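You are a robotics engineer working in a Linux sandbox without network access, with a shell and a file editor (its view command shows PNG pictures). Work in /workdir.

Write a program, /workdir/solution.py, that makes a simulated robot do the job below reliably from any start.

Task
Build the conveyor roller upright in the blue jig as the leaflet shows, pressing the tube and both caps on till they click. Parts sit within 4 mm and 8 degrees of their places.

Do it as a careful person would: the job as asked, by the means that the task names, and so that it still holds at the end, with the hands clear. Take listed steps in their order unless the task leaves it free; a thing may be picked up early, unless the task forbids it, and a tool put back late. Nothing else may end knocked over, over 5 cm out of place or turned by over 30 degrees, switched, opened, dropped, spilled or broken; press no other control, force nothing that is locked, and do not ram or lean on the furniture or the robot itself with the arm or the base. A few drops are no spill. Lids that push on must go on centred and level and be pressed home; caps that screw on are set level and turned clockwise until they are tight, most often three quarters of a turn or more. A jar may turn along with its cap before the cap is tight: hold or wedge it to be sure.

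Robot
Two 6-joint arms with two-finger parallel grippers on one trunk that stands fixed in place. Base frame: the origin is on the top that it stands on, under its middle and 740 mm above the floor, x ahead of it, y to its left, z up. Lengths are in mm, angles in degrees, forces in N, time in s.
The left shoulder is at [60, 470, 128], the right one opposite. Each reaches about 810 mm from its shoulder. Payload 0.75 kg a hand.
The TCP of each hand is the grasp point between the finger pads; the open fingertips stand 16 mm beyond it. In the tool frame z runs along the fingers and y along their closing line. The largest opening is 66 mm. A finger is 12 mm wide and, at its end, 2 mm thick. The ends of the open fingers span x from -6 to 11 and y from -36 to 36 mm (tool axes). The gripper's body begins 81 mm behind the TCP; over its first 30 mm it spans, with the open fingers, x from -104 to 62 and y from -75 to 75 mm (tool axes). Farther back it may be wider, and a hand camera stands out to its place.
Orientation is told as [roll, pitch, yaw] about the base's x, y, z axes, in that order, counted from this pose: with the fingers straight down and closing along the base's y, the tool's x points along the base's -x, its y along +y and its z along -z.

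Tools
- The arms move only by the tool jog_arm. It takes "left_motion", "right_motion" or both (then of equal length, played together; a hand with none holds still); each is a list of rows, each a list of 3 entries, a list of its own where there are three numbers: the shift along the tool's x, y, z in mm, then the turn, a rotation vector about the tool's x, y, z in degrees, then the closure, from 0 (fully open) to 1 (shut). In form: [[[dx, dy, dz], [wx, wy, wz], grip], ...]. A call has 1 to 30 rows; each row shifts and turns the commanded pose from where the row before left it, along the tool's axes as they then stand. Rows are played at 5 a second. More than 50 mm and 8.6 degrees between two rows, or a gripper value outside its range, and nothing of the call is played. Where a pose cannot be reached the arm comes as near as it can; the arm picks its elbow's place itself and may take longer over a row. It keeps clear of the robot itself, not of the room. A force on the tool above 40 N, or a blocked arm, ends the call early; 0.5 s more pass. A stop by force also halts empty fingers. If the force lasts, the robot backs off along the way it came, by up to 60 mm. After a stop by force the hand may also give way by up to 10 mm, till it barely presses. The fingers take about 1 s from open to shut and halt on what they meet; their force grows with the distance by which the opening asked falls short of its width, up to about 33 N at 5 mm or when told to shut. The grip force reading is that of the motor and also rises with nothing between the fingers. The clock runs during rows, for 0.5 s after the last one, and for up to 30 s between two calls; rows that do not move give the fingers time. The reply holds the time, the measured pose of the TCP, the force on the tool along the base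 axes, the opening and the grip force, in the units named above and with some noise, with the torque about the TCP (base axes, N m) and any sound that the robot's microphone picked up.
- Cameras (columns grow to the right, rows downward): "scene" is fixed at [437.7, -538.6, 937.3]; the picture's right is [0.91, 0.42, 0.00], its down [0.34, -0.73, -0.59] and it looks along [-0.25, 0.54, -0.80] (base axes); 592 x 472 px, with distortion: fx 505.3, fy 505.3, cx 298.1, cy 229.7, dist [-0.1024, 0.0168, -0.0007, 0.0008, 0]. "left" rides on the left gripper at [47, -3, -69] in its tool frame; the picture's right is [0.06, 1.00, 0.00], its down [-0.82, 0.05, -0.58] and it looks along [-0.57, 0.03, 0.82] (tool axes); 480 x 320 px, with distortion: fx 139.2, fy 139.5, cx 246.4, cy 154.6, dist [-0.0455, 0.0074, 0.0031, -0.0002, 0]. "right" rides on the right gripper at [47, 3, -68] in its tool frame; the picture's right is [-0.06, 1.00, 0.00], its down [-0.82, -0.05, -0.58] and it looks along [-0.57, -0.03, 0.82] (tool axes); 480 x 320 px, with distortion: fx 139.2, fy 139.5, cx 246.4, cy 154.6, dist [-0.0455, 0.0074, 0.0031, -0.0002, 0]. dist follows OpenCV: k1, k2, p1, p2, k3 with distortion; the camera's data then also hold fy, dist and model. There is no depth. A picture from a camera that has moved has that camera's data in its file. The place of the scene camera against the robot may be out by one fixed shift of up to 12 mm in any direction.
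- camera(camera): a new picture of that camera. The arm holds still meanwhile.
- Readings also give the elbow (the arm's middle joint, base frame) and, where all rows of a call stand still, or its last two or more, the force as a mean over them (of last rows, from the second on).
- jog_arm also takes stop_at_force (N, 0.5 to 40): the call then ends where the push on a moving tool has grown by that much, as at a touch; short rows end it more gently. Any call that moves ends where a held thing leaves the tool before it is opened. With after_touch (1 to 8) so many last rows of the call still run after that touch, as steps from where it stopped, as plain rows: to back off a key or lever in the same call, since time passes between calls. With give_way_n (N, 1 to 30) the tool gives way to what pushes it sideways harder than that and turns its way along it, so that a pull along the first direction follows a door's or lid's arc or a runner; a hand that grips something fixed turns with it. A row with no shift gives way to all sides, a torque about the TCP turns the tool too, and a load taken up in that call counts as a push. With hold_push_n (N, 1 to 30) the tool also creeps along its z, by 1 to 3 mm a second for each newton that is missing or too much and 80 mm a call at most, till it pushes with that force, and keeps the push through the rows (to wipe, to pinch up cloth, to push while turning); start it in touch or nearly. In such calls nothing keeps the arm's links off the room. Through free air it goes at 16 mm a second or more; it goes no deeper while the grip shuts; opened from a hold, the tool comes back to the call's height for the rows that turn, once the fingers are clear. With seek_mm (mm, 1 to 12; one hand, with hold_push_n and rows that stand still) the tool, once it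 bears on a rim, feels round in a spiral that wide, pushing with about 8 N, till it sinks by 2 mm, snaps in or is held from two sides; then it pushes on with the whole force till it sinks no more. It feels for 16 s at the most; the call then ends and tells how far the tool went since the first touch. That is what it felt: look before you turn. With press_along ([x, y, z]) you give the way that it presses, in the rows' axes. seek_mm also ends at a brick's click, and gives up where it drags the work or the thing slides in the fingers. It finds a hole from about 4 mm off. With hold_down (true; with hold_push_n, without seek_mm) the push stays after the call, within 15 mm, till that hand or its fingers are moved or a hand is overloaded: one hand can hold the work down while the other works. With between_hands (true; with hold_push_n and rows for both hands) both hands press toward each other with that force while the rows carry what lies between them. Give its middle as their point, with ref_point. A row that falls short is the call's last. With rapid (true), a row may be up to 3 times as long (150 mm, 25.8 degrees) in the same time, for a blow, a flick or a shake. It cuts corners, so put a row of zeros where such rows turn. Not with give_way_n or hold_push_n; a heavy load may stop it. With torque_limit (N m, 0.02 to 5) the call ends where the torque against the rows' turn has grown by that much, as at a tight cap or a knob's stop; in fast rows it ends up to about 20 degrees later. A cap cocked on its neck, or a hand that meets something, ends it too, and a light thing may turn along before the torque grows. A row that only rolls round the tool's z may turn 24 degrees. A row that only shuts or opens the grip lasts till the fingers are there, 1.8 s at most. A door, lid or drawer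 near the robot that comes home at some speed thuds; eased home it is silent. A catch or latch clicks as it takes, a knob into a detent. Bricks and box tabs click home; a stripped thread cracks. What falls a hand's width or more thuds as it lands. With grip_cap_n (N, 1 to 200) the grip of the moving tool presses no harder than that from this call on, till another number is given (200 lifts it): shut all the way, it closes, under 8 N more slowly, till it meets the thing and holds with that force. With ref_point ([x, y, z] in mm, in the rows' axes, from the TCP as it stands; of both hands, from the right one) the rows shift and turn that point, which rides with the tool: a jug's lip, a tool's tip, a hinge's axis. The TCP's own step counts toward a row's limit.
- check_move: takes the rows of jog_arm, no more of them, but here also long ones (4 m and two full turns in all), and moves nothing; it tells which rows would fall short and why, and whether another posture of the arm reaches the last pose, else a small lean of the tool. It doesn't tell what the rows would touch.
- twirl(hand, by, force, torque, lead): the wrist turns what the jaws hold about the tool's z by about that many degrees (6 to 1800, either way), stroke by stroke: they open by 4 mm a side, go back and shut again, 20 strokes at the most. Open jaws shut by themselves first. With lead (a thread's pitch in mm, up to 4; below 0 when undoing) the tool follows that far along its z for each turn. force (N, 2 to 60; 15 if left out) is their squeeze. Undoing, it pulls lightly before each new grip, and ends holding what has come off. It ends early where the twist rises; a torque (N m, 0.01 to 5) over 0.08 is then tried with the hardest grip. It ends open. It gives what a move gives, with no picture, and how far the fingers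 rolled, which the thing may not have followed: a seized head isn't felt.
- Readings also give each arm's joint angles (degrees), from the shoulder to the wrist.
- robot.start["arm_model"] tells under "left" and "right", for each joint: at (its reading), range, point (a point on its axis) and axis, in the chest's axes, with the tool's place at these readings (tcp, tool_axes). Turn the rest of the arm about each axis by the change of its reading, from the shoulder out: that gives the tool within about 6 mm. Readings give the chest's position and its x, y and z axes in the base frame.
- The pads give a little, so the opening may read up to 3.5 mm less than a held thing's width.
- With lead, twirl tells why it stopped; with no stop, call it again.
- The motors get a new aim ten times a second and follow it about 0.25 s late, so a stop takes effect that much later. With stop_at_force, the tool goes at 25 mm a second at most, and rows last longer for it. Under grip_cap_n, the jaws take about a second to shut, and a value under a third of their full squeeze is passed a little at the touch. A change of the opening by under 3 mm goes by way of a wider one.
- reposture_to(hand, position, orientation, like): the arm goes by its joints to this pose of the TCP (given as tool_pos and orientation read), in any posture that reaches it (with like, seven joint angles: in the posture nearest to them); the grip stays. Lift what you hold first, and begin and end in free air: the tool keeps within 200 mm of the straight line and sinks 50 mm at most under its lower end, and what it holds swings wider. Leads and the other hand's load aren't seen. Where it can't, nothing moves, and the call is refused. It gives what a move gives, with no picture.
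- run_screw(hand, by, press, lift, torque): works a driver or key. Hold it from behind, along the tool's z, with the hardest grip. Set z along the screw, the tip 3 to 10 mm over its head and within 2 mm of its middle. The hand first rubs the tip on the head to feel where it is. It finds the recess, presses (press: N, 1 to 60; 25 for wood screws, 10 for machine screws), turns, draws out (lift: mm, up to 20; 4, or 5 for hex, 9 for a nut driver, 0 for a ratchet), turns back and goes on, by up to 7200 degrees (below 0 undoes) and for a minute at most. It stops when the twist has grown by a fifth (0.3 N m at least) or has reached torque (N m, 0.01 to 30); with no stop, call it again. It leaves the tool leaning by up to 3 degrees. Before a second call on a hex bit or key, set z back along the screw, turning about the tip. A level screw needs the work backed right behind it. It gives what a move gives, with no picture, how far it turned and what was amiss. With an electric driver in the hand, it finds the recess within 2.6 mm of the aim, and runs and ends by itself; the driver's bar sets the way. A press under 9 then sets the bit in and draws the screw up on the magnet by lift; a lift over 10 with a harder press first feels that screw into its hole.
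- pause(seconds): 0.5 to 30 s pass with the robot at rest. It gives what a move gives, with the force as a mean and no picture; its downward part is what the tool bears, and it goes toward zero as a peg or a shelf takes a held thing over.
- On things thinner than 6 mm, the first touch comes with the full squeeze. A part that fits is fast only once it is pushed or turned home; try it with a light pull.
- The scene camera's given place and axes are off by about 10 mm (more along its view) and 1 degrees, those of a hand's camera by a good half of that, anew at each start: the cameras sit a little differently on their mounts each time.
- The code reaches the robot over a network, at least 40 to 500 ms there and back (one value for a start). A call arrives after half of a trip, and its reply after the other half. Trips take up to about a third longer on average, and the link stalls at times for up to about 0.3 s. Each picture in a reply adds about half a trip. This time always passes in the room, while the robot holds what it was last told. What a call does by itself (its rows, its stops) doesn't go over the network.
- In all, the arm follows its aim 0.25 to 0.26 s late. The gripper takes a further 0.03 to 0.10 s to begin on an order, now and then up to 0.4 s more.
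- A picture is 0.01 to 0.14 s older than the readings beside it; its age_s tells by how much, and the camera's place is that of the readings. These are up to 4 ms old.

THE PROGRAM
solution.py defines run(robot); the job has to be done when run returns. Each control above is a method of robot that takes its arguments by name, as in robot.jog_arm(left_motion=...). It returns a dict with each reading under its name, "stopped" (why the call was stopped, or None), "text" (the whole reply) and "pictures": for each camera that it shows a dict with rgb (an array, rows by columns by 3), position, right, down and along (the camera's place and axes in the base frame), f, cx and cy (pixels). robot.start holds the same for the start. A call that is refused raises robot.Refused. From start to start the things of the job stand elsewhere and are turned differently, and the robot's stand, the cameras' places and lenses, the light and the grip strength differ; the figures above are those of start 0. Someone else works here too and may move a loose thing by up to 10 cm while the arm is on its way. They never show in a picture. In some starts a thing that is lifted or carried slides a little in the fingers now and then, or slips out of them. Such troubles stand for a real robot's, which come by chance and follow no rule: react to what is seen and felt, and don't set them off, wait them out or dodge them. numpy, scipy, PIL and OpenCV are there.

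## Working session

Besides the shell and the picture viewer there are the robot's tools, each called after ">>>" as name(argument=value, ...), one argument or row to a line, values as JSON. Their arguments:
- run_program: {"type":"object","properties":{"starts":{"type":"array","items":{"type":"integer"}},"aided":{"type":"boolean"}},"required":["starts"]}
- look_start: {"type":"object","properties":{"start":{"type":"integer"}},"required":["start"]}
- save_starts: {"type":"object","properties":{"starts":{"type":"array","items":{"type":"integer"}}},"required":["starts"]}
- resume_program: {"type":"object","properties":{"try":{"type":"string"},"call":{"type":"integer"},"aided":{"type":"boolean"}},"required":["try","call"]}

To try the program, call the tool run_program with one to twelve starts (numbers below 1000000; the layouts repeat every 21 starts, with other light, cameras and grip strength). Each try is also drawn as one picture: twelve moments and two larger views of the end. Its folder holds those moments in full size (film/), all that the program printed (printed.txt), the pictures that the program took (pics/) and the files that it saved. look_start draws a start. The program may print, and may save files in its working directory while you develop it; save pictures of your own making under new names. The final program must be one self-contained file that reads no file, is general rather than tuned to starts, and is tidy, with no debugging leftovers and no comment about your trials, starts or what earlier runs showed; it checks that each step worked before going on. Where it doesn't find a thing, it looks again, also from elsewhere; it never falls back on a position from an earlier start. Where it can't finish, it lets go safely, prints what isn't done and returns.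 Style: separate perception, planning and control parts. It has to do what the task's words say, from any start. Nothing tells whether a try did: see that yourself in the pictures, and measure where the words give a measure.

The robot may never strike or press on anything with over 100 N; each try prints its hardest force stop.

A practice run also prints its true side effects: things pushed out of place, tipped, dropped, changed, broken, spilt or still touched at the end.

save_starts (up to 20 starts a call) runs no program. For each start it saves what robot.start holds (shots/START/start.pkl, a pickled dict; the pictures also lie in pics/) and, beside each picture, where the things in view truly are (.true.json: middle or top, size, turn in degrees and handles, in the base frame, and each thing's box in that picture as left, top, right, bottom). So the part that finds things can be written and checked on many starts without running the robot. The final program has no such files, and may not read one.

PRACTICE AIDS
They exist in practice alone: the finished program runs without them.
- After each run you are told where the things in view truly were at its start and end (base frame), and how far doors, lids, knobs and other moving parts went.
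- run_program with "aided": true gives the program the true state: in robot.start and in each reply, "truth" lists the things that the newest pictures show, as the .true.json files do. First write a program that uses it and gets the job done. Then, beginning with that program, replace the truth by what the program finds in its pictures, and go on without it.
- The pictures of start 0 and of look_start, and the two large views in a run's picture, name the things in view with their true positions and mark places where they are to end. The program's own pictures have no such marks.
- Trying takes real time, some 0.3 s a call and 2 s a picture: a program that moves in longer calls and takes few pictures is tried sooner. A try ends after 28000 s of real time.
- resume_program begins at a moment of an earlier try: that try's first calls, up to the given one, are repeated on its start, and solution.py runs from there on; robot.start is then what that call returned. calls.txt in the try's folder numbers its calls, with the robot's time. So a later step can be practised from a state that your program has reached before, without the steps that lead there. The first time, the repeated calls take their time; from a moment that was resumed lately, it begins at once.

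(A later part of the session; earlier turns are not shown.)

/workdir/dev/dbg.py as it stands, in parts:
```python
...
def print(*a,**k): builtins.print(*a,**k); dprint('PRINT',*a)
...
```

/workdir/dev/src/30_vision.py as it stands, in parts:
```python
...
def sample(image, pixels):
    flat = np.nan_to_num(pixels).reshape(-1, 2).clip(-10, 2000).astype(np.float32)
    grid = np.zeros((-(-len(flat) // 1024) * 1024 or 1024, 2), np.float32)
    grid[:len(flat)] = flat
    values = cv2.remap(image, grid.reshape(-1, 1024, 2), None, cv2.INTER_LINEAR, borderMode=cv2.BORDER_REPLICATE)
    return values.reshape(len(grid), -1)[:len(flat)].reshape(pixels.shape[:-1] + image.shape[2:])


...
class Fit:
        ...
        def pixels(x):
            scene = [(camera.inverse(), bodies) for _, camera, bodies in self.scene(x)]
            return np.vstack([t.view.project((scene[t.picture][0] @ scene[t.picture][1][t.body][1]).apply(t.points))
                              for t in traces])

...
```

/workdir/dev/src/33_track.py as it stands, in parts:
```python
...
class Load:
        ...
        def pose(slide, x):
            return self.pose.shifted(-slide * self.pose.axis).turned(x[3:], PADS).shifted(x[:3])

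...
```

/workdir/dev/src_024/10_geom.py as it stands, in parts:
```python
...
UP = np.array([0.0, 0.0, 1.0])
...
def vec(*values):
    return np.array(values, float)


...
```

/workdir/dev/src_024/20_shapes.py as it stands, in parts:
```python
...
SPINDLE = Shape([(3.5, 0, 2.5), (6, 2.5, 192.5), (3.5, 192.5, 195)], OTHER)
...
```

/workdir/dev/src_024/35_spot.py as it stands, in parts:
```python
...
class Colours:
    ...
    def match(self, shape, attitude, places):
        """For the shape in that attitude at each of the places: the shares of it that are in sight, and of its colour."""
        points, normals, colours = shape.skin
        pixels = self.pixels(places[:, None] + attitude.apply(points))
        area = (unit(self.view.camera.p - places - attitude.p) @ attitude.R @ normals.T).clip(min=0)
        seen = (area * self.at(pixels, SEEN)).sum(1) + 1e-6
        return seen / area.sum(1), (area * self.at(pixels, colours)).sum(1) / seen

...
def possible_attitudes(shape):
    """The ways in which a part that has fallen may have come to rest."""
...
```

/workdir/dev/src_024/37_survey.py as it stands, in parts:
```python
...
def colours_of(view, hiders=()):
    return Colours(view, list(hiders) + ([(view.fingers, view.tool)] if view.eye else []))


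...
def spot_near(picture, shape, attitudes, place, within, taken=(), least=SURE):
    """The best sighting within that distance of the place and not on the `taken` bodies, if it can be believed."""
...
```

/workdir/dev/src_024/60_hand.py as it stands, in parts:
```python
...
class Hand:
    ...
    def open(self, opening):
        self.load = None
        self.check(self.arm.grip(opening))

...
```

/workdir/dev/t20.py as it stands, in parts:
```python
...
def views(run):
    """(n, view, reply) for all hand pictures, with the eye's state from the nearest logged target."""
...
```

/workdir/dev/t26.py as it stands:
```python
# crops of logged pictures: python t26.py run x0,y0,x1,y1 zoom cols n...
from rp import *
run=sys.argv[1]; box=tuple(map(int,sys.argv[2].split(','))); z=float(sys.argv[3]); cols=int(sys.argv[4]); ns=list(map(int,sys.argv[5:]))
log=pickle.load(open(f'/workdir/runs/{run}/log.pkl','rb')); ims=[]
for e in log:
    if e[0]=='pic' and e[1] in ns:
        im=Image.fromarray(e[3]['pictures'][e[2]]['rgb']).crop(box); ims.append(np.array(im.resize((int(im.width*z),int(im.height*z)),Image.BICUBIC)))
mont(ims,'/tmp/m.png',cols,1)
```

View /tmp/m.png

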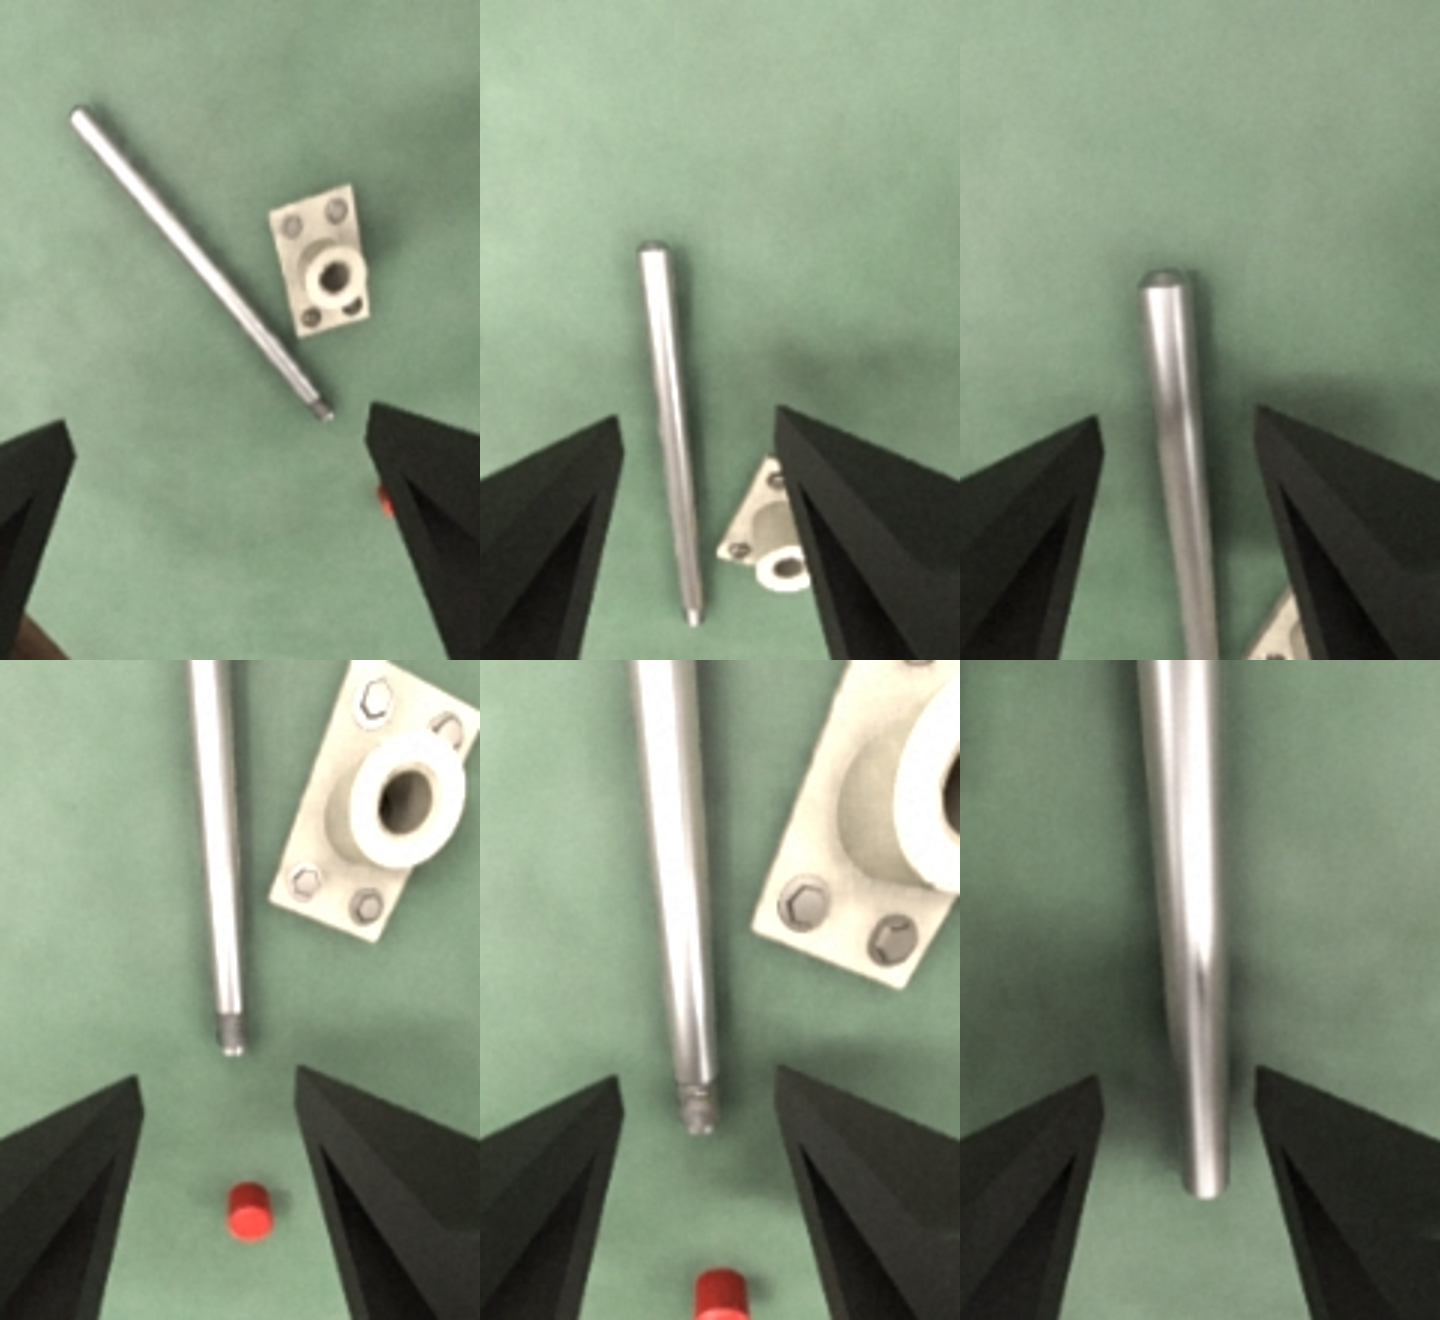

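```bash
cd /workdir/dev; cat > /tmp/a.py <<'EOF'
import sys; sys.path.insert(0,'/workdir/dev')
from t20 import *
ims=[]
for run,ns in (('024_start3',(17,19,21,22)),('024_start1',(17,18,19,43)),('024_start4',range(15,24))):
  for n,view,r in views(run):
    if n not in ns: continue
    T=[t for t in r['truth'] if 'spindle' in t['name'] and 'steel' in t['name']]
    if not T or T[0]['tilt']!=90: continue
    pic=colours_of(view); s=spot_near(pic,SPINDLE,possible_attitudes(SPINDLE),vec(*T[0]['centre']),40)
    if not s: continue
    # rectified strip
    a=np.arange(-20,215,.2); b=np.arange(-14,14,.2); side=np.cross(UP,s.pose.axis)
    P=s.pose.p+a[None,:,None]*s.pose.axis+b[:,None,None]*side
    ims.append(sample(view.rgb,pic.pixels(P))); print(run,n,s.score,s.pose.axis,{k:v for k,v in T[0].items() if k in('turn','size','turn_deg')} or T[0])
Image.fromarray(np.vstack(ims[:10])).save('/tmp/m.png')
EOF
python /tmp/a.py
```

```text
024_start3 17 0.8364896180048923 [0.41 0.91 0.  ] {'size': [12.0, 12.0, 195.0]}
024_start3 19 0.8328088393771184 [0.41 0.91 0.  ] {'size': [12.0, 12.0, 195.0]}
024_start1 17 0.9648128180632238 [-0.97  0.26  0.  ] {'size': [12.0, 12.0, 195.0]}
024_start1 18 0.9193531079965124 [-0.97  0.26  0.  ] {'size': [12.0, 12.0, 195.0]}
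024_start1 19 0.9461436648659252 [-0.97  0.26  0.  ] {'size': [12.0, 12.0, 195.0]}
024_start1 43 0.879700350963412 [0. 1. 0.] {'size': [12.0, 12.0, 195.0]}
024_start4 15 0.8708282919534329 [-0.95  0.31  0.  ] {'size': [12.0, 12.0, 195.0]}
024_start4 17 0.8660315109236923 [-0.97  0.26  0.  ] {'size': [12.0, 12.0, 195.0]}
024_start4 18 0.7942871342240188 [-0.97  0.26  0.  ] {'size': [12.0, 12.0, 195.0]}
024_start4 19 0.8863421867325869 [-0.97  0.26  0.  ] {'size': [12.0, 12.0, 195.0]}
024_start4 20 0.7751124428830661 [-0.97  0.26  0.  ] {'size': [12.0, 12.0, 195.0]}
024_start4 21 0.8298974849108789 [-0.97  0.26  0.  ] {'size': [12.0, 12.0, 195.0]}
024_start4 22 0.8106810569614337 [-0.97  0.26  0.  ] {'size': [12.0, 12.0, 195.0]}
024_start4 23 0.8354984020820067 [-0.97  0.26  0.  ] {'size': [12.0, 12.0, 195.0]}
```

View /tmp/m.png

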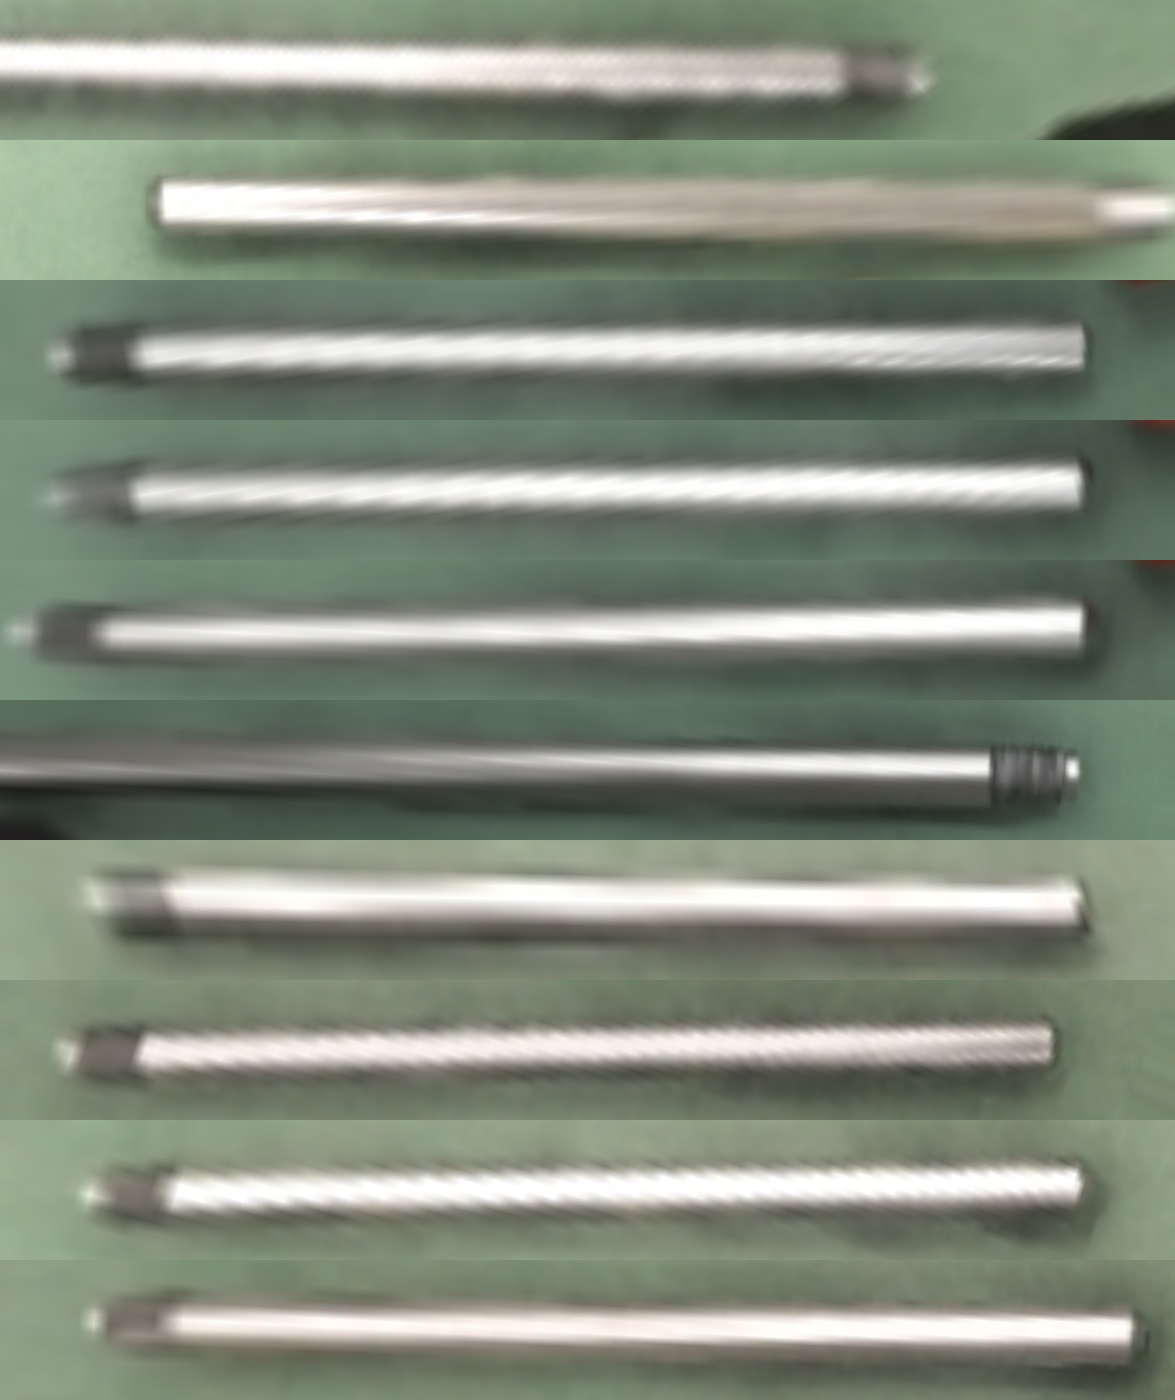

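```bash
cd /workdir/dev; python t26.py 024_start1 0,0,480,320 1.2 2 98 99 100 101; cat t19.py; cat > t27.py <<'EOF'
import re,glob,collections,sys
import numpy as np
S=collections.defaultdict(list)
for f in sorted(sum((glob.glob(f'/workdir/runs/{p}*/debug.txt') for p in sys.argv[1:]),[])):
    step=None; last=None
    for l in open(f):
        if l.startswith('== '): step=' '.join(l.split()[1:3]); sub='first'
        if l.startswith(' - '): sub=l.split()[1]
        m=re.match(r'  pic(\d+) target (\w+).*sup \[([^\]]*)\]',l)
        if m and sub in('first','peep','grasp'): S[step,sub].append((f.split('/')[3][:3]+'_'+f.split('/')[3][9:]+':'+m[1],[int(x) for x in m[3].split()]))
for k,v in S.items():
    d={}
    for n,s in v: d[n]=max(d.get(n,s),s,key=sum)
    n=max(set(map(len,d.values())),key=list(map(len,d.values())).count); d={a:b for a,b in d.items() if len(b)==n}
    a=np.array(list(d.values())); col={'deliver pulley':1,'deliver tube':1,'deliver yellow':1}.get(k[0],-1)
    print(k,len(a),'min',a.min(0),'p10',np.percentile(a,10,axis=0).astype(int),'med',np.median(a,0).astype(int),'lowest',sorted((s[col],n) for n,s in d.items())[:4])
EOF
python t27.py 013 021
```

```text
from rp import *
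def loads(run):
    log=pickle.load(open(f'/workdir/runs/{run}/log.pkl','rb')); pics={e[1]:e for e in log if e[0]=='pic'}
    for e in log:
        if e[0]=='load':
            _,n,cam,r=pics[e[1]]; name,p,R,mp,mR,op=e[2]
            view=View(r['pictures'][cam]); view.eye=Eye.__new__(Eye); view.eye.mount=Pose(mp,mR); view.fingers=Fingers(op)
            yield n,Load(next(q for q in PARTS if q.name==name),Pose(p,R)),view,r
if __name__=='__main__':
  for run in sys.argv[1:]:
    k=0
    for n,load,view,r in loads(run):
        if load.part.name not in('spindle','tube'): continue
        k+=1
        if k>7: continue
        FITS.clear(); p=load.pose.p; t=time.time(); ok=load.update(view)
        print(run,n,load.part.name,ok,p,'->',load.pose.p,[round(float(f.merit)) for f in FITS],'%.1fs'%(time.time()-t))
('fetch spindle', 'first') 18 min [55 63] p10 [55 68] med [62 78] lowest [(63, '021_11:8'), (67, '013_11:8'), (69, '013_6:8'), (70, '021_6:8')]
('fetch spindle', 'grasp') 36 min [38 56] p10 [53 64] med [62 74] lowest [(56, '013_14:10'), (58, '013_8:10'), (62, '021_11:10'), (64, '013_10:10')]
('inspect spindle', 'first') 18 min [65 30] p10 [67 65] med [82 77] lowest [(30, '013_7:15'), (65, '013_12:19'), (65, '013_8:19'), (68, '013_6:16')]
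('fetch pulley', 'first') 30 min [17] p10 [30] med [71] lowest [(17, '021_12:18'), (30, '021_12:32'), (30, '021_12:38'), (31, '021_12:55')]
('fetch pulley', 'grasp') 36 min [7] p10 [48] med [73] lowest [(7, '021_12:17'), (8, '013_12:21'), (18, '013_6:18'), (42, '021_12:21')]
('inspect pulley', 'first') 15 min [54 56 66] p10 [60 67 68] med [75 72 73] lowest [(66, '021_6:25'), (68, '013_3:23'), (68, '013_6:27'), (69, '021_8:25')]
('fetch tube', 'first') 15 min [66] p10 [74] med [84] lowest [(66, '013_10:28'), (74, '021_11:24'), (75, '013_6:28'), (77, '021_6:26')]
('fetch tube', 'grasp') 30 min [63] p10 [65] med [78] lowest [(63, '013_10:30'), (65, '013_10:29'), (65, '013_6:30'), (65, '021_6:28')]
('inspect tube', 'first') 15 min [60 28  0 48] p10 [65 33 16 72] med [75 63 66 91] lowest [(48, '013_6:36'), (71, '013_10:36'), (75, '021_6:34'), (78, '013_3:32')]
('fetch yellow', 'first') 21 min [42] p10 [68] med [80] lowest [(42, '013_5:39'), (63, '013_10:37'), (68, '021_6:35'), (68, '021_7:36')]
('fetch yellow', 'grasp') 39 min [17] p10 [71] med [79] lowest [(17, '021_7:34'), (69, '013_10:39'), (69, '013_3:34'), (70, '013_3:35')]
('inspect yellow', 'first') 27 min [46 36  0 20 73] p10 [56 45 59 40 76] med [73 70 88 75 80] lowest [(73, '013_8:45'), (74, '013_10:46'), (76, '013_5:56'), (76, '013_6:49')]
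('fetch red', 'first') 16 min [79] p10 [83] med [88] lowest [(79, '021_11:42'), (83, '021_8:44'), (84, '013_6:56'), (84, '013_9:42')]
('fetch red', 'grasp') 31 min [2] p10 [70] med [78] lowest [(2, '021_11:43'), (69, '021_11:47'), (70, '013_14:47'), (70, '013_6:58')]
('inspect red', 'first') 15 min [61  0  0  0 65 65] p10 [66  0  0 52 74 66] med [75  0 70 73 77 78] lowest [(65, '013_9:49'), (66, '013_12:65'), (66, '013_2:60'), (66, '021_6:51')]
('inspect yellow', 'grasp') 24 min [58 31  0  3 44] p10 [60 35 50 29 70] med [72 61 77 72 78] lowest [(44, '013_6:54'), (69, '013_8:47'), (70, '013_8:53'), (72, '013_8:50')]
('deliver spindle', 'first') 6 min [67] p10 [68] med [72] lowest [(67, '021_6:12'), (69, '021_2:12'), (72, '021_11:12'), (72, '021_12:12')]
('deliver spindle', 'peep') 8 min [65] p10 [65] med [71] lowest [(65, '021_6:15'), (66, '021_6:13'), (70, '021_11:13'), (70, '021_2:13')]
('deliver pulley', 'first') 5 min [80 74] p10 [80 76] med [87 83] lowest [(74, '021_8:22'), (81, '021_2:20'), (83, '021_7:20'), (86, '021_11:20')]
('deliver pulley', 'peep') 5 min [77 69] p10 [78 76] med [86 90] lowest [(69, '021_8:23'), (88, '021_7:21'), (90, '021_2:21'), (91, '021_11:21')]
('deliver tube', 'first') 5 min [76 48 59] p10 [76 52 61] med [79 72 64] lowest [(48, '021_6:30'), (58, '021_7:28'), (72, '021_8:30'), (73, '021_11:28')]
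('deliver tube', 'peep') 5 min [78 66 60] p10 [78 66 60] med [83 66 61] lowest [(66, '021_2:29'), (66, '021_6:31'), (66, '021_8:31'), (83, '021_7:29')]
('deliver yellow', 'first') 5 min [64 43  0 80] p10 [65 47  0 83] med [71 74  0 95] lowest [(43, '021_6:39'), (53, '021_7:40'), (74, '021_2:37'), (79, '021_8:39')]
('deliver yellow', 'peep') 5 min [60 50  0 75] p10 [61 56  0 77] med [67 66  0 96] lowest [(50, '021_6:40'), (66, '021_2:38'), (66, '021_7:41'), (70, '021_11:38')]
('deliver red', 'first') 5 min [54 50  0  0 70] p10 [59 52  0  0 71] med [67 58  0 41 81] lowest [(70, '021_6:48'), (73, '021_7:49'), (81, '021_2:46'), (81, '021_8:48')]
('deliver red', 'peep') 5 min [56 47  0  0 71] p10 [57 51  0  0 71] med [60 61  0 66 78] lowest [(71, '021_7:50'), (72, '021_6:49'), (78, '021_11:50'), (82, '021_8:49')]
```

View /tmp/m.png

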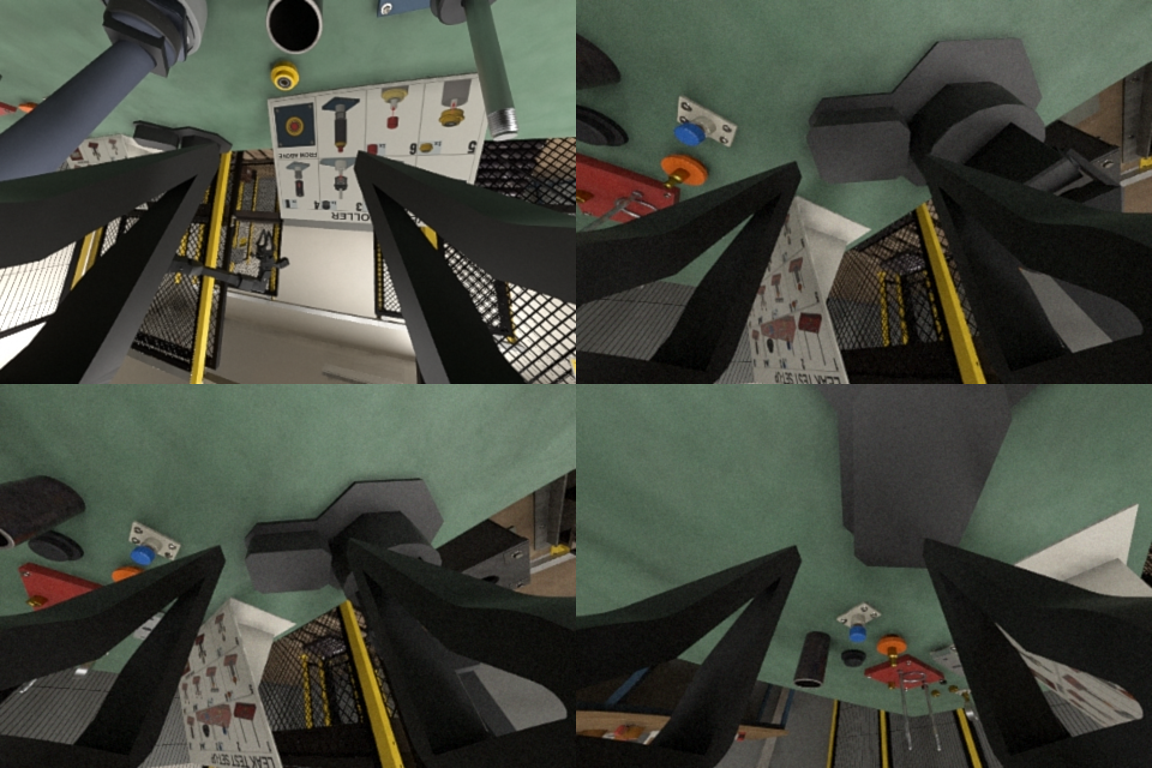

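```bash
cd /workdir/runs; grep -v '^      [a-gi-z]' 024_start12/debug.txt | cut -c1-200 | sed -n '19,48p'; echo; grep -v '^      ' 024_start4/debug.txt | grep -v '^  pic' | cut -c1-200 | sed -n '11,200p'
```

```text
  pic10 target True d [-0.7  0.4 -0.6] yaw 0.3 dskew [ 0.  -0.   0.1] own [0.  0.1 0. ] sup [71 81] [76 85] skew [-3.5  1.1  1. ] base [485.8 444.5   1.1]
   grip 0 -> 11.1 30.8
  pic11 load True (array([-1.4,  0.4, -4.4,  0.2, -0.5, -0. ]), 65, 93) (array([-5.2, -0. , -7. , -0. ,  1.3,  0. ]), 70, 98) [18, 28, 32, 23, 15, 12] H [ -3.1  -0.6 165.3] slant -1.2 truth ([489.0, 4
   !!DROP at [451.4 462.  306.9  10.2  53.3]
   !! jog_arm call 46 t 74.1 stopped None heard thud
   grip 66 -> 65.6 0.0
PRINT Trying again: dropped on purpose.
   grip 66.0 -> 65.6 0.1
== search spindle left real 115 truth ([444.0, 819.0, 6.0], 90)
== examine spindle left real 148 truth ([444.0, 819.0, 6.0], 90)
   grip 66.0 -> 65.6 0.0
      hyp pic18 merit 16 share 0.61 [373.9 113.1   4.8] [ 0.7  0.7 -0. ]
      hyp pic18 merit 3 share 0.54 [371.5 114.7   8.4] [ 0.7  0.7 -0. ]
      hyp pic18 merit 21 share 0.57 [371.2 114.7   8.6] [ 0.7  0.7 -0. ]
      hyp pic18 merit 10 share 0.55 [366.2 110.4   8.4] [ 0.7  0.7 -0. ]
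      hyp pic18 merit 20 share 0.57 [365.9 110.3   8.7] [ 0.7  0.7 -0. ]
      hyp pic18 merit 16 share 0.57 [363.9 109.3  10.2] [ 0.7  0.7 -0. ]
      hyp pic18 merit 20 share 0.57 [364.  109.5  10.3] [ 0.7  0.7 -0. ]
      hyp pic18 merit 17 share 0.53 [359.5 104.4   8.1] [ 0.7  0.7 -0. ]
      hyp pic18 merit 22 share 0.57 [363.8 112.8  11.3] [ 0.7  0.7 -0. ]
      hyp pic18 merit 21 share 0.58 [363.8 112.6  11.2] [ 0.7  0.7 -0. ]
      hyp pic18 merit 11 share 0.51 [389.8 146.    7.7] [0.7 0.7 0. ]
      hyp pic18 merit 14 share 0.53 [389.7 146.9   8.3] [ 0.7  0.7 -0. ]
      hyp pic18 merit 14 share 0.51 [398.2 153.1   8.9] [0.7 0.7 0. ]
      hyp pic18 merit 11 share 0.52 [397.8 153.8  10.2] [ 0.7  0.7 -0. ]
      hyp pic18 merit 16 share 0.53 [348.6  97.4  10.3] [ 0.7  0.7 -0. ]
      hyp pic18 merit 29 share 0.59 [375.5 126.   14.5] [ 0.7  0.7 -0. ]
      hyp pic18 merit 20 share 0.57 [375.6 125.8  14.3] [ 0.7  0.7 -0. ]
      hyp pic18 merit 18 share 0.52 [359.5 104.9   6.3] [0.7 0.7 0. ]
      hyp pic18 merit 24 share 0.59 [359.8 105.5   6.3] [ 0.7  0.7 -0. ]

== fetch spindle left real 60 truth ([488.0, 375.0, 104.0], 0)
  plan ('left', 0.0, array([493.3, 383.5, 156. , -15. ,   0. ]), True) pose [490.4 384.3   6. ] [0. 0. 1.]
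   grip 34 -> 33.9 0.0
 - grasp None
   grip 0 -> 11.2 32.9
   !!DROP at [474.8 457.6 294.5 -15.9  37.8]
   !! jog_arm call 46 t 83.4 stopped None heard thud, thud
   grip 66 -> 65.5 0.0
PRINT Trying again: dropped on purpose.
   grip 66.0 -> 65.5 0.1
== search spindle left real 122 truth ([431.0, 467.0, 6.0], 90)
== examine spindle left real 158 truth ([431.0, 467.0, 6.0], 90)
   grip 66.0 -> 65.5 0.1
== fetch spindle left real 176 truth ([431.0, 467.0, 6.0], 90)
  plan ('left', 0.1, array([364.3, 482.5,  17.5, 344.1,   0. ]), True) pose [524.9 436.8   6. ] [-1.   0.3  0. ]
   grip 34 -> 33.6 0.0
 - grasp None
   grip 0 -> 11.2 33.3
 - swing_up ([430.0, 462.0, 6.0], 90)
   !!SLIP at [366.4, 483.6, 185.3] [345.8, -471.5, 334.7]
   !! jog_arm call 85 t 156.5 stopped stopped in row 19 (left hand): the held thing left the tool; the commanded pose is now the measured one heard None
PRINT Trying again: the spindle left the fingers.
   grip 66.0 -> 66.1 0.0
== fetch spindle left real 221 truth ([403.0, 480.0, 6.0], 90)
  plan ('left', 0.1, array([366.8, 482.6,  17.5, 345.4,   0. ]), True) pose [528.4 440.5   6. ] [-1.   0.3  0. ]
   grip 34 -> 33.9 0.1
 - grasp None
PRINT Trying again: the fingers can't get down to the spindle.
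   grip 66.0 -> 65.8 0.1
== fetch spindle left real 240 truth ([403.0, 480.0, 6.0], 90)
  plan ('left', 2.9, array([345.4, 489. ,  19. , 347. ,  15. ]), True) pose [510.5 450.9   6. ] [-1.   0.2  0. ]
   grip 34 -> 33.9 0.0
 - grasp None
PRINT Trying again: the fingers can't get down to the spindle.
   grip 66.0 -> 66.1 0.1
== fetch spindle left real 257 truth ([403.0, 480.0, 6.0], 90)
  plan ('left', 4.5, array([367.2, 493.9,  17.6, 345.9,  -5. ]), True) pose [528.4 453.5   6. ] [-1.   0.2  0. ]
   grip 34 -> 33.9 0.1
 - grasp None
   grip 0 -> 11.2 33.6
 - swing_up ([403.0, 478.0, 6.0], 90)
== deliver spindle left real 296 truth ([331.0, 501.0, 140.0], 3)
 - peep ([252.0, 175.0, 165.0], 1)
 - enter ([253.0, 174.0, 155.0], 2)
 - push_home ([239.0, 200.0, 120.0], 2)
 - let_go ([239.0, 199.0, 110.0], 2)
   grip 34 -> 34.3 0.1
== inspect spindle left real 342 truth ([237.0, 201.0, 110.0], 1)
== fetch pulley left real 344 truth ([404.0, 356.0, 23.0], 0)
  plan ('left', 0.3, array([404.3, 355. ,  50. , -15. ,   0. ]), True) pose [401.4 355.8   0. ] [0. 0. 1.]
   grip 66.0 -> 66.1 0.0
 - grasp None
   grip 0 -> 42.3 32.0
   !!DROP at [341.4 338.7 137.3 -32.4  26.4]
   grip 66 -> 66.1 0.0
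PRINT Trying again: dropped on purpose.
   grip 66.0 -> 66.1 0.1
== search pulley left real 389 truth ([392.0, 302.0, 23.0], 0)
== examine pulley left real 391 truth ([392.0, 302.0, 23.0], 0)
   grip 66.0 -> 66.1 0.0
== fetch pulley left real 408 truth ([392.0, 302.0, 23.0], 0)
  plan ('left', 3.8, array([ 388.8,  297.3,   50. , -150. ,    0. ]), True) pose [391.4 298.8   0. ] [-0.  0.  1.]
   grip 66.0 -> 66.1 0.0
 - grasp None
   grip 0 -> 41.6 32.6
== deliver pulley left real 440 truth ([393.0, 303.0, 69.0], 0)
 - peep ([263.0, 165.0, 250.0], 6)
 - enter ([259.0, 166.0, 239.0], 3)
 - push_home ([239.0, 200.0, 208.0], 2)
 - let_go ([237.0, 199.0, 109.0], 2)
   grip 66.0 -> 65.5 0.1
== inspect pulley left real 496 truth ([237.0, 201.0, 65.0], 0)
== fetch tube left real 498 truth ([317.0, 281.0, 50.0], 0)
  plan ('left', 0.1, array([317.8, 280.2,  89. , -15. ,   0. ]), True) pose [314.9 281.    0. ] [0. 0. 1.]
   grip 66.0 -> 65.5 0.1
 - grasp None
   grip 0 -> 49.3 33.1
   !!DROP at [324.  288.9 247.2   6.7 -28.3]
   !! jog_arm call 268 t 424.6 stopped None heard thud
   grip 66 -> 66.1 0.2
PRINT Trying again: dropped on purpose.
   grip 66.0 -> 66.1 0.1
== search tube left real 534 truth ([340.0, 293.0, 25.0], 90)
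== examine tube left real 561 truth ([340.0, 293.0, 25.0], 90)
   grip 66.0 -> 66.1 0.0
== fetch tube left real 573 truth ([340.0, 293.0, 25.0], 90)
  plan ('left', 29.4, array([341. , 290.4,  31.3,   7.9, -30. ]), False) pose [284.4 282.6  25. ] [1.  0.1 0. ]
   grip 66.0 -> 66.1 0.0
 - grasp None
   grip 0 -> 49.3 32.8
== deliver tube left real 615 truth ([341.0, 294.0, 71.0], 89)
== put_down tube left real 615 truth ([341.0, 294.0, 71.0], 89)
 - set_down ([373.0, 345.0, 84.0], 3)
 - let_go ([374.0, 341.0, 51.0], 1)
   grip 66.0 -> 66.1 0.1
== examine tube left real 666 truth ([374.0, 342.0, 50.0], 0)
   grip 66.0 -> 66.1 0.0
== fetch tube left real 680 truth ([374.0, 342.0, 50.0], 0)
  plan ('left', 0.0, array([375.5, 336.6,  89. , -30. ,   0. ]), True) pose [372.9 338.1   0. ] [-0.  0.  1.]
   grip 66.0 -> 66.1 0.1
 - grasp None
   grip 0 -> 49.0 33.6
== deliver tube left real 704 truth ([375.0, 342.0, 95.0], 0)
 - peep ([259.0, 163.0, 276.0], 1)
 - enter ([258.0, 167.0, 269.0], 1)
 - enter ([238.0, 201.0, 237.0], 1)
 - push_home ([236.0, 201.0, 129.0], 1)
   !! jog_arm call 383 t 620.1 stopped None heard snap
 - let_go ([236.0, 200.0, 124.0], 1)
   grip 66.0 -> 65.8 0.0
== inspect tube left real 774 truth ([236.0, 201.0, 124.0], 0)
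== fetch yellow cap left real 775 truth ([150.0, -88.0, 14.0], 0)
  plan ('left', 0.7, array([145.5, -88.6,  36.6, -75. ,  10. ]), True) pose [145.2 -87.3   0. ] [0. 0. 1.]
   grip 66.0 -> 65.8 0.0
 - grasp None
   grip 0 -> 33.9 33.0
   !!DROP at [186.6 -46.4 145.8 -88.7  35.7]
   !! jog_arm call 409 t 658.9 stopped None heard thud
   grip 66 -> 66.1 0.0
PRINT Trying again: dropped on purpose.
   grip 66.0 -> 66.1 0.0
== search yellow cap left real 820 truth ([178.0, -115.0, 14.0], 0)
== examine yellow cap left real 847 truth ([178.0, -115.0, 14.0], 0)
   grip 66.0 -> 66.1 0.0
== fetch yellow cap right real 876 truth ([178.0, -115.0, 14.0], 0)
  plan ('left', 1.7, array([ 174.7, -113.3,   37. ,  -75. ,   15. ]), True) pose [ 174.6 -112.8    0. ] [-0. -0.  1.]
   grip 66.0 -> 66.1 0.1
 - grasp None
   grip 0 -> 35.0 33.3
== deliver yellow cap left real 918 truth ([178.0, -116.0, 60.0], 0)
 - peep ([254.0, 168.0, 253.0], 1)
 - enter ([255.0, 167.0, 238.0], 3)
 - enter ([236.0, 201.0, 206.0], 1)
 - push_home ([236.0, 201.0, 177.0], 1)
   !! jog_arm call 482 t 797.8 stopped None heard snap
 - let_go ([236.0, 201.0, 174.0], 0)
   grip 66.0 -> 65.8 0.0
== inspect yellow cap left real 987 truth ([236.0, 201.0, 174.0], 0)
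== fetch red cap left real 989 truth ([164.0, 116.0, 10.0], 0)
  plan ('left', 1.3, array([ 158.5,  114.2,   23.1, -120. ,   -5. ]), True) pose [160.4 117.5   0. ] [0. 0. 1.]
   grip 42.4 -> 42.0 0.1
 - grasp None
   grip 0 -> 19.6 33.6
   !!DROP at [ 139.6  173.5  120.3 -142.6  -46.7]
   !! jog_arm call 507 t 836.5 stopped None heard thud
   grip 66 -> 65.8 0.1
PRINT Trying again: dropped on purpose.
   grip 66.0 -> 65.8 0.0
== search red cap left real 1037 truth ([113.0, 144.0, 10.0], 180)
== examine red cap left real 1039 truth ([113.0, 144.0, 10.0], 180)
   grip 66.0 -> 65.8 0.1
== fetch red cap left real 1052 truth ([113.0, 144.0, 10.0], 180)
  plan ('left', 101.2, array([110.2, 138.7,  15. , -75. , -40. ]), False) pose [108.1 146.5  20. ] [ 0. -0. -1.]
   grip 42.4 -> 42.7 0.2
 - grasp None
   grip 0 -> 19.9 33.1
== deliver red cap left real 1096 truth ([112.0, 143.0, 57.0], 179)
== put_down red cap left real 1096 truth ([112.0, 143.0, 57.0], 179)
 - set_down ([306.0, 311.0, 41.0], 93)
 - let_go ([307.0, 309.0, 11.0], 91)
   grip 42.4 -> 42.7 0.1
== examine red cap left real 1141 truth ([304.0, 308.0, 11.0], 90)
   grip 66.0 -> 65.8 0.0
== fetch red cap left real 1154 truth ([304.0, 308.0, 11.0], 90)
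  plan ('left', 51.2, array([301. , 309.6,  18.3, 293. ,  50. ]), False) pose [306.9 295.8  10.2] [-0.4  0.9 -0. ]
   grip 42.4 -> 42.7 0.0
 - grasp None
   grip 0 -> 19.6 32.4
== deliver red cap left real 1204 truth ([305.0, 311.0, 54.0], 93)
== put_down red cap left real 1204 truth ([305.0, 311.0, 54.0], 93)
 - set_down ([322.0, 325.0, 46.0], 179)
 - let_go ([322.0, 324.0, 10.0], 179)
   grip 42.4 -> 42.7 0.1
== examine red cap left real 1260 truth ([322.0, 324.0, 10.0], 180)
   grip 66.0 -> 65.8 0.1
== fetch red cap left real 1271 truth ([322.0, 324.0, 10.0], 180)
  plan ('left', 98.6, array([324.3, 318.1,  15. , -30. , -40. ]), False) pose [317.3 322.2  20. ] [ 0. -0. -1.]
   grip 42.4 -> 42.7 0.1
 - grasp None
   grip 0 -> 19.6 32.8
== deliver red cap left real 1319 truth ([321.0, 324.0, 56.0], 179)
== put_down red cap left real 1319 truth ([321.0, 324.0, 56.0], 179)
 - set_down ([374.0, 343.0, 46.0], 91)
 - let_go ([378.0, 339.0, 10.0], 89)
   grip 42.4 -> 42.3 0.0
== examine red cap left real 1372 truth ([379.0, 339.0, 10.0], 89)
   grip 66.0 -> 66.1 0.0
== fetch red cap left real 1382 truth ([379.0, 339.0, 10.0], 89)
  plan ('left', 49.4, array([385.7, 332.4,  15.2, -35.6, -40. ]), False) pose [371.  342.9  10.2] [ 0.8 -0.6  0. ]
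   grip 42.4 -> 42.0 0.0
```

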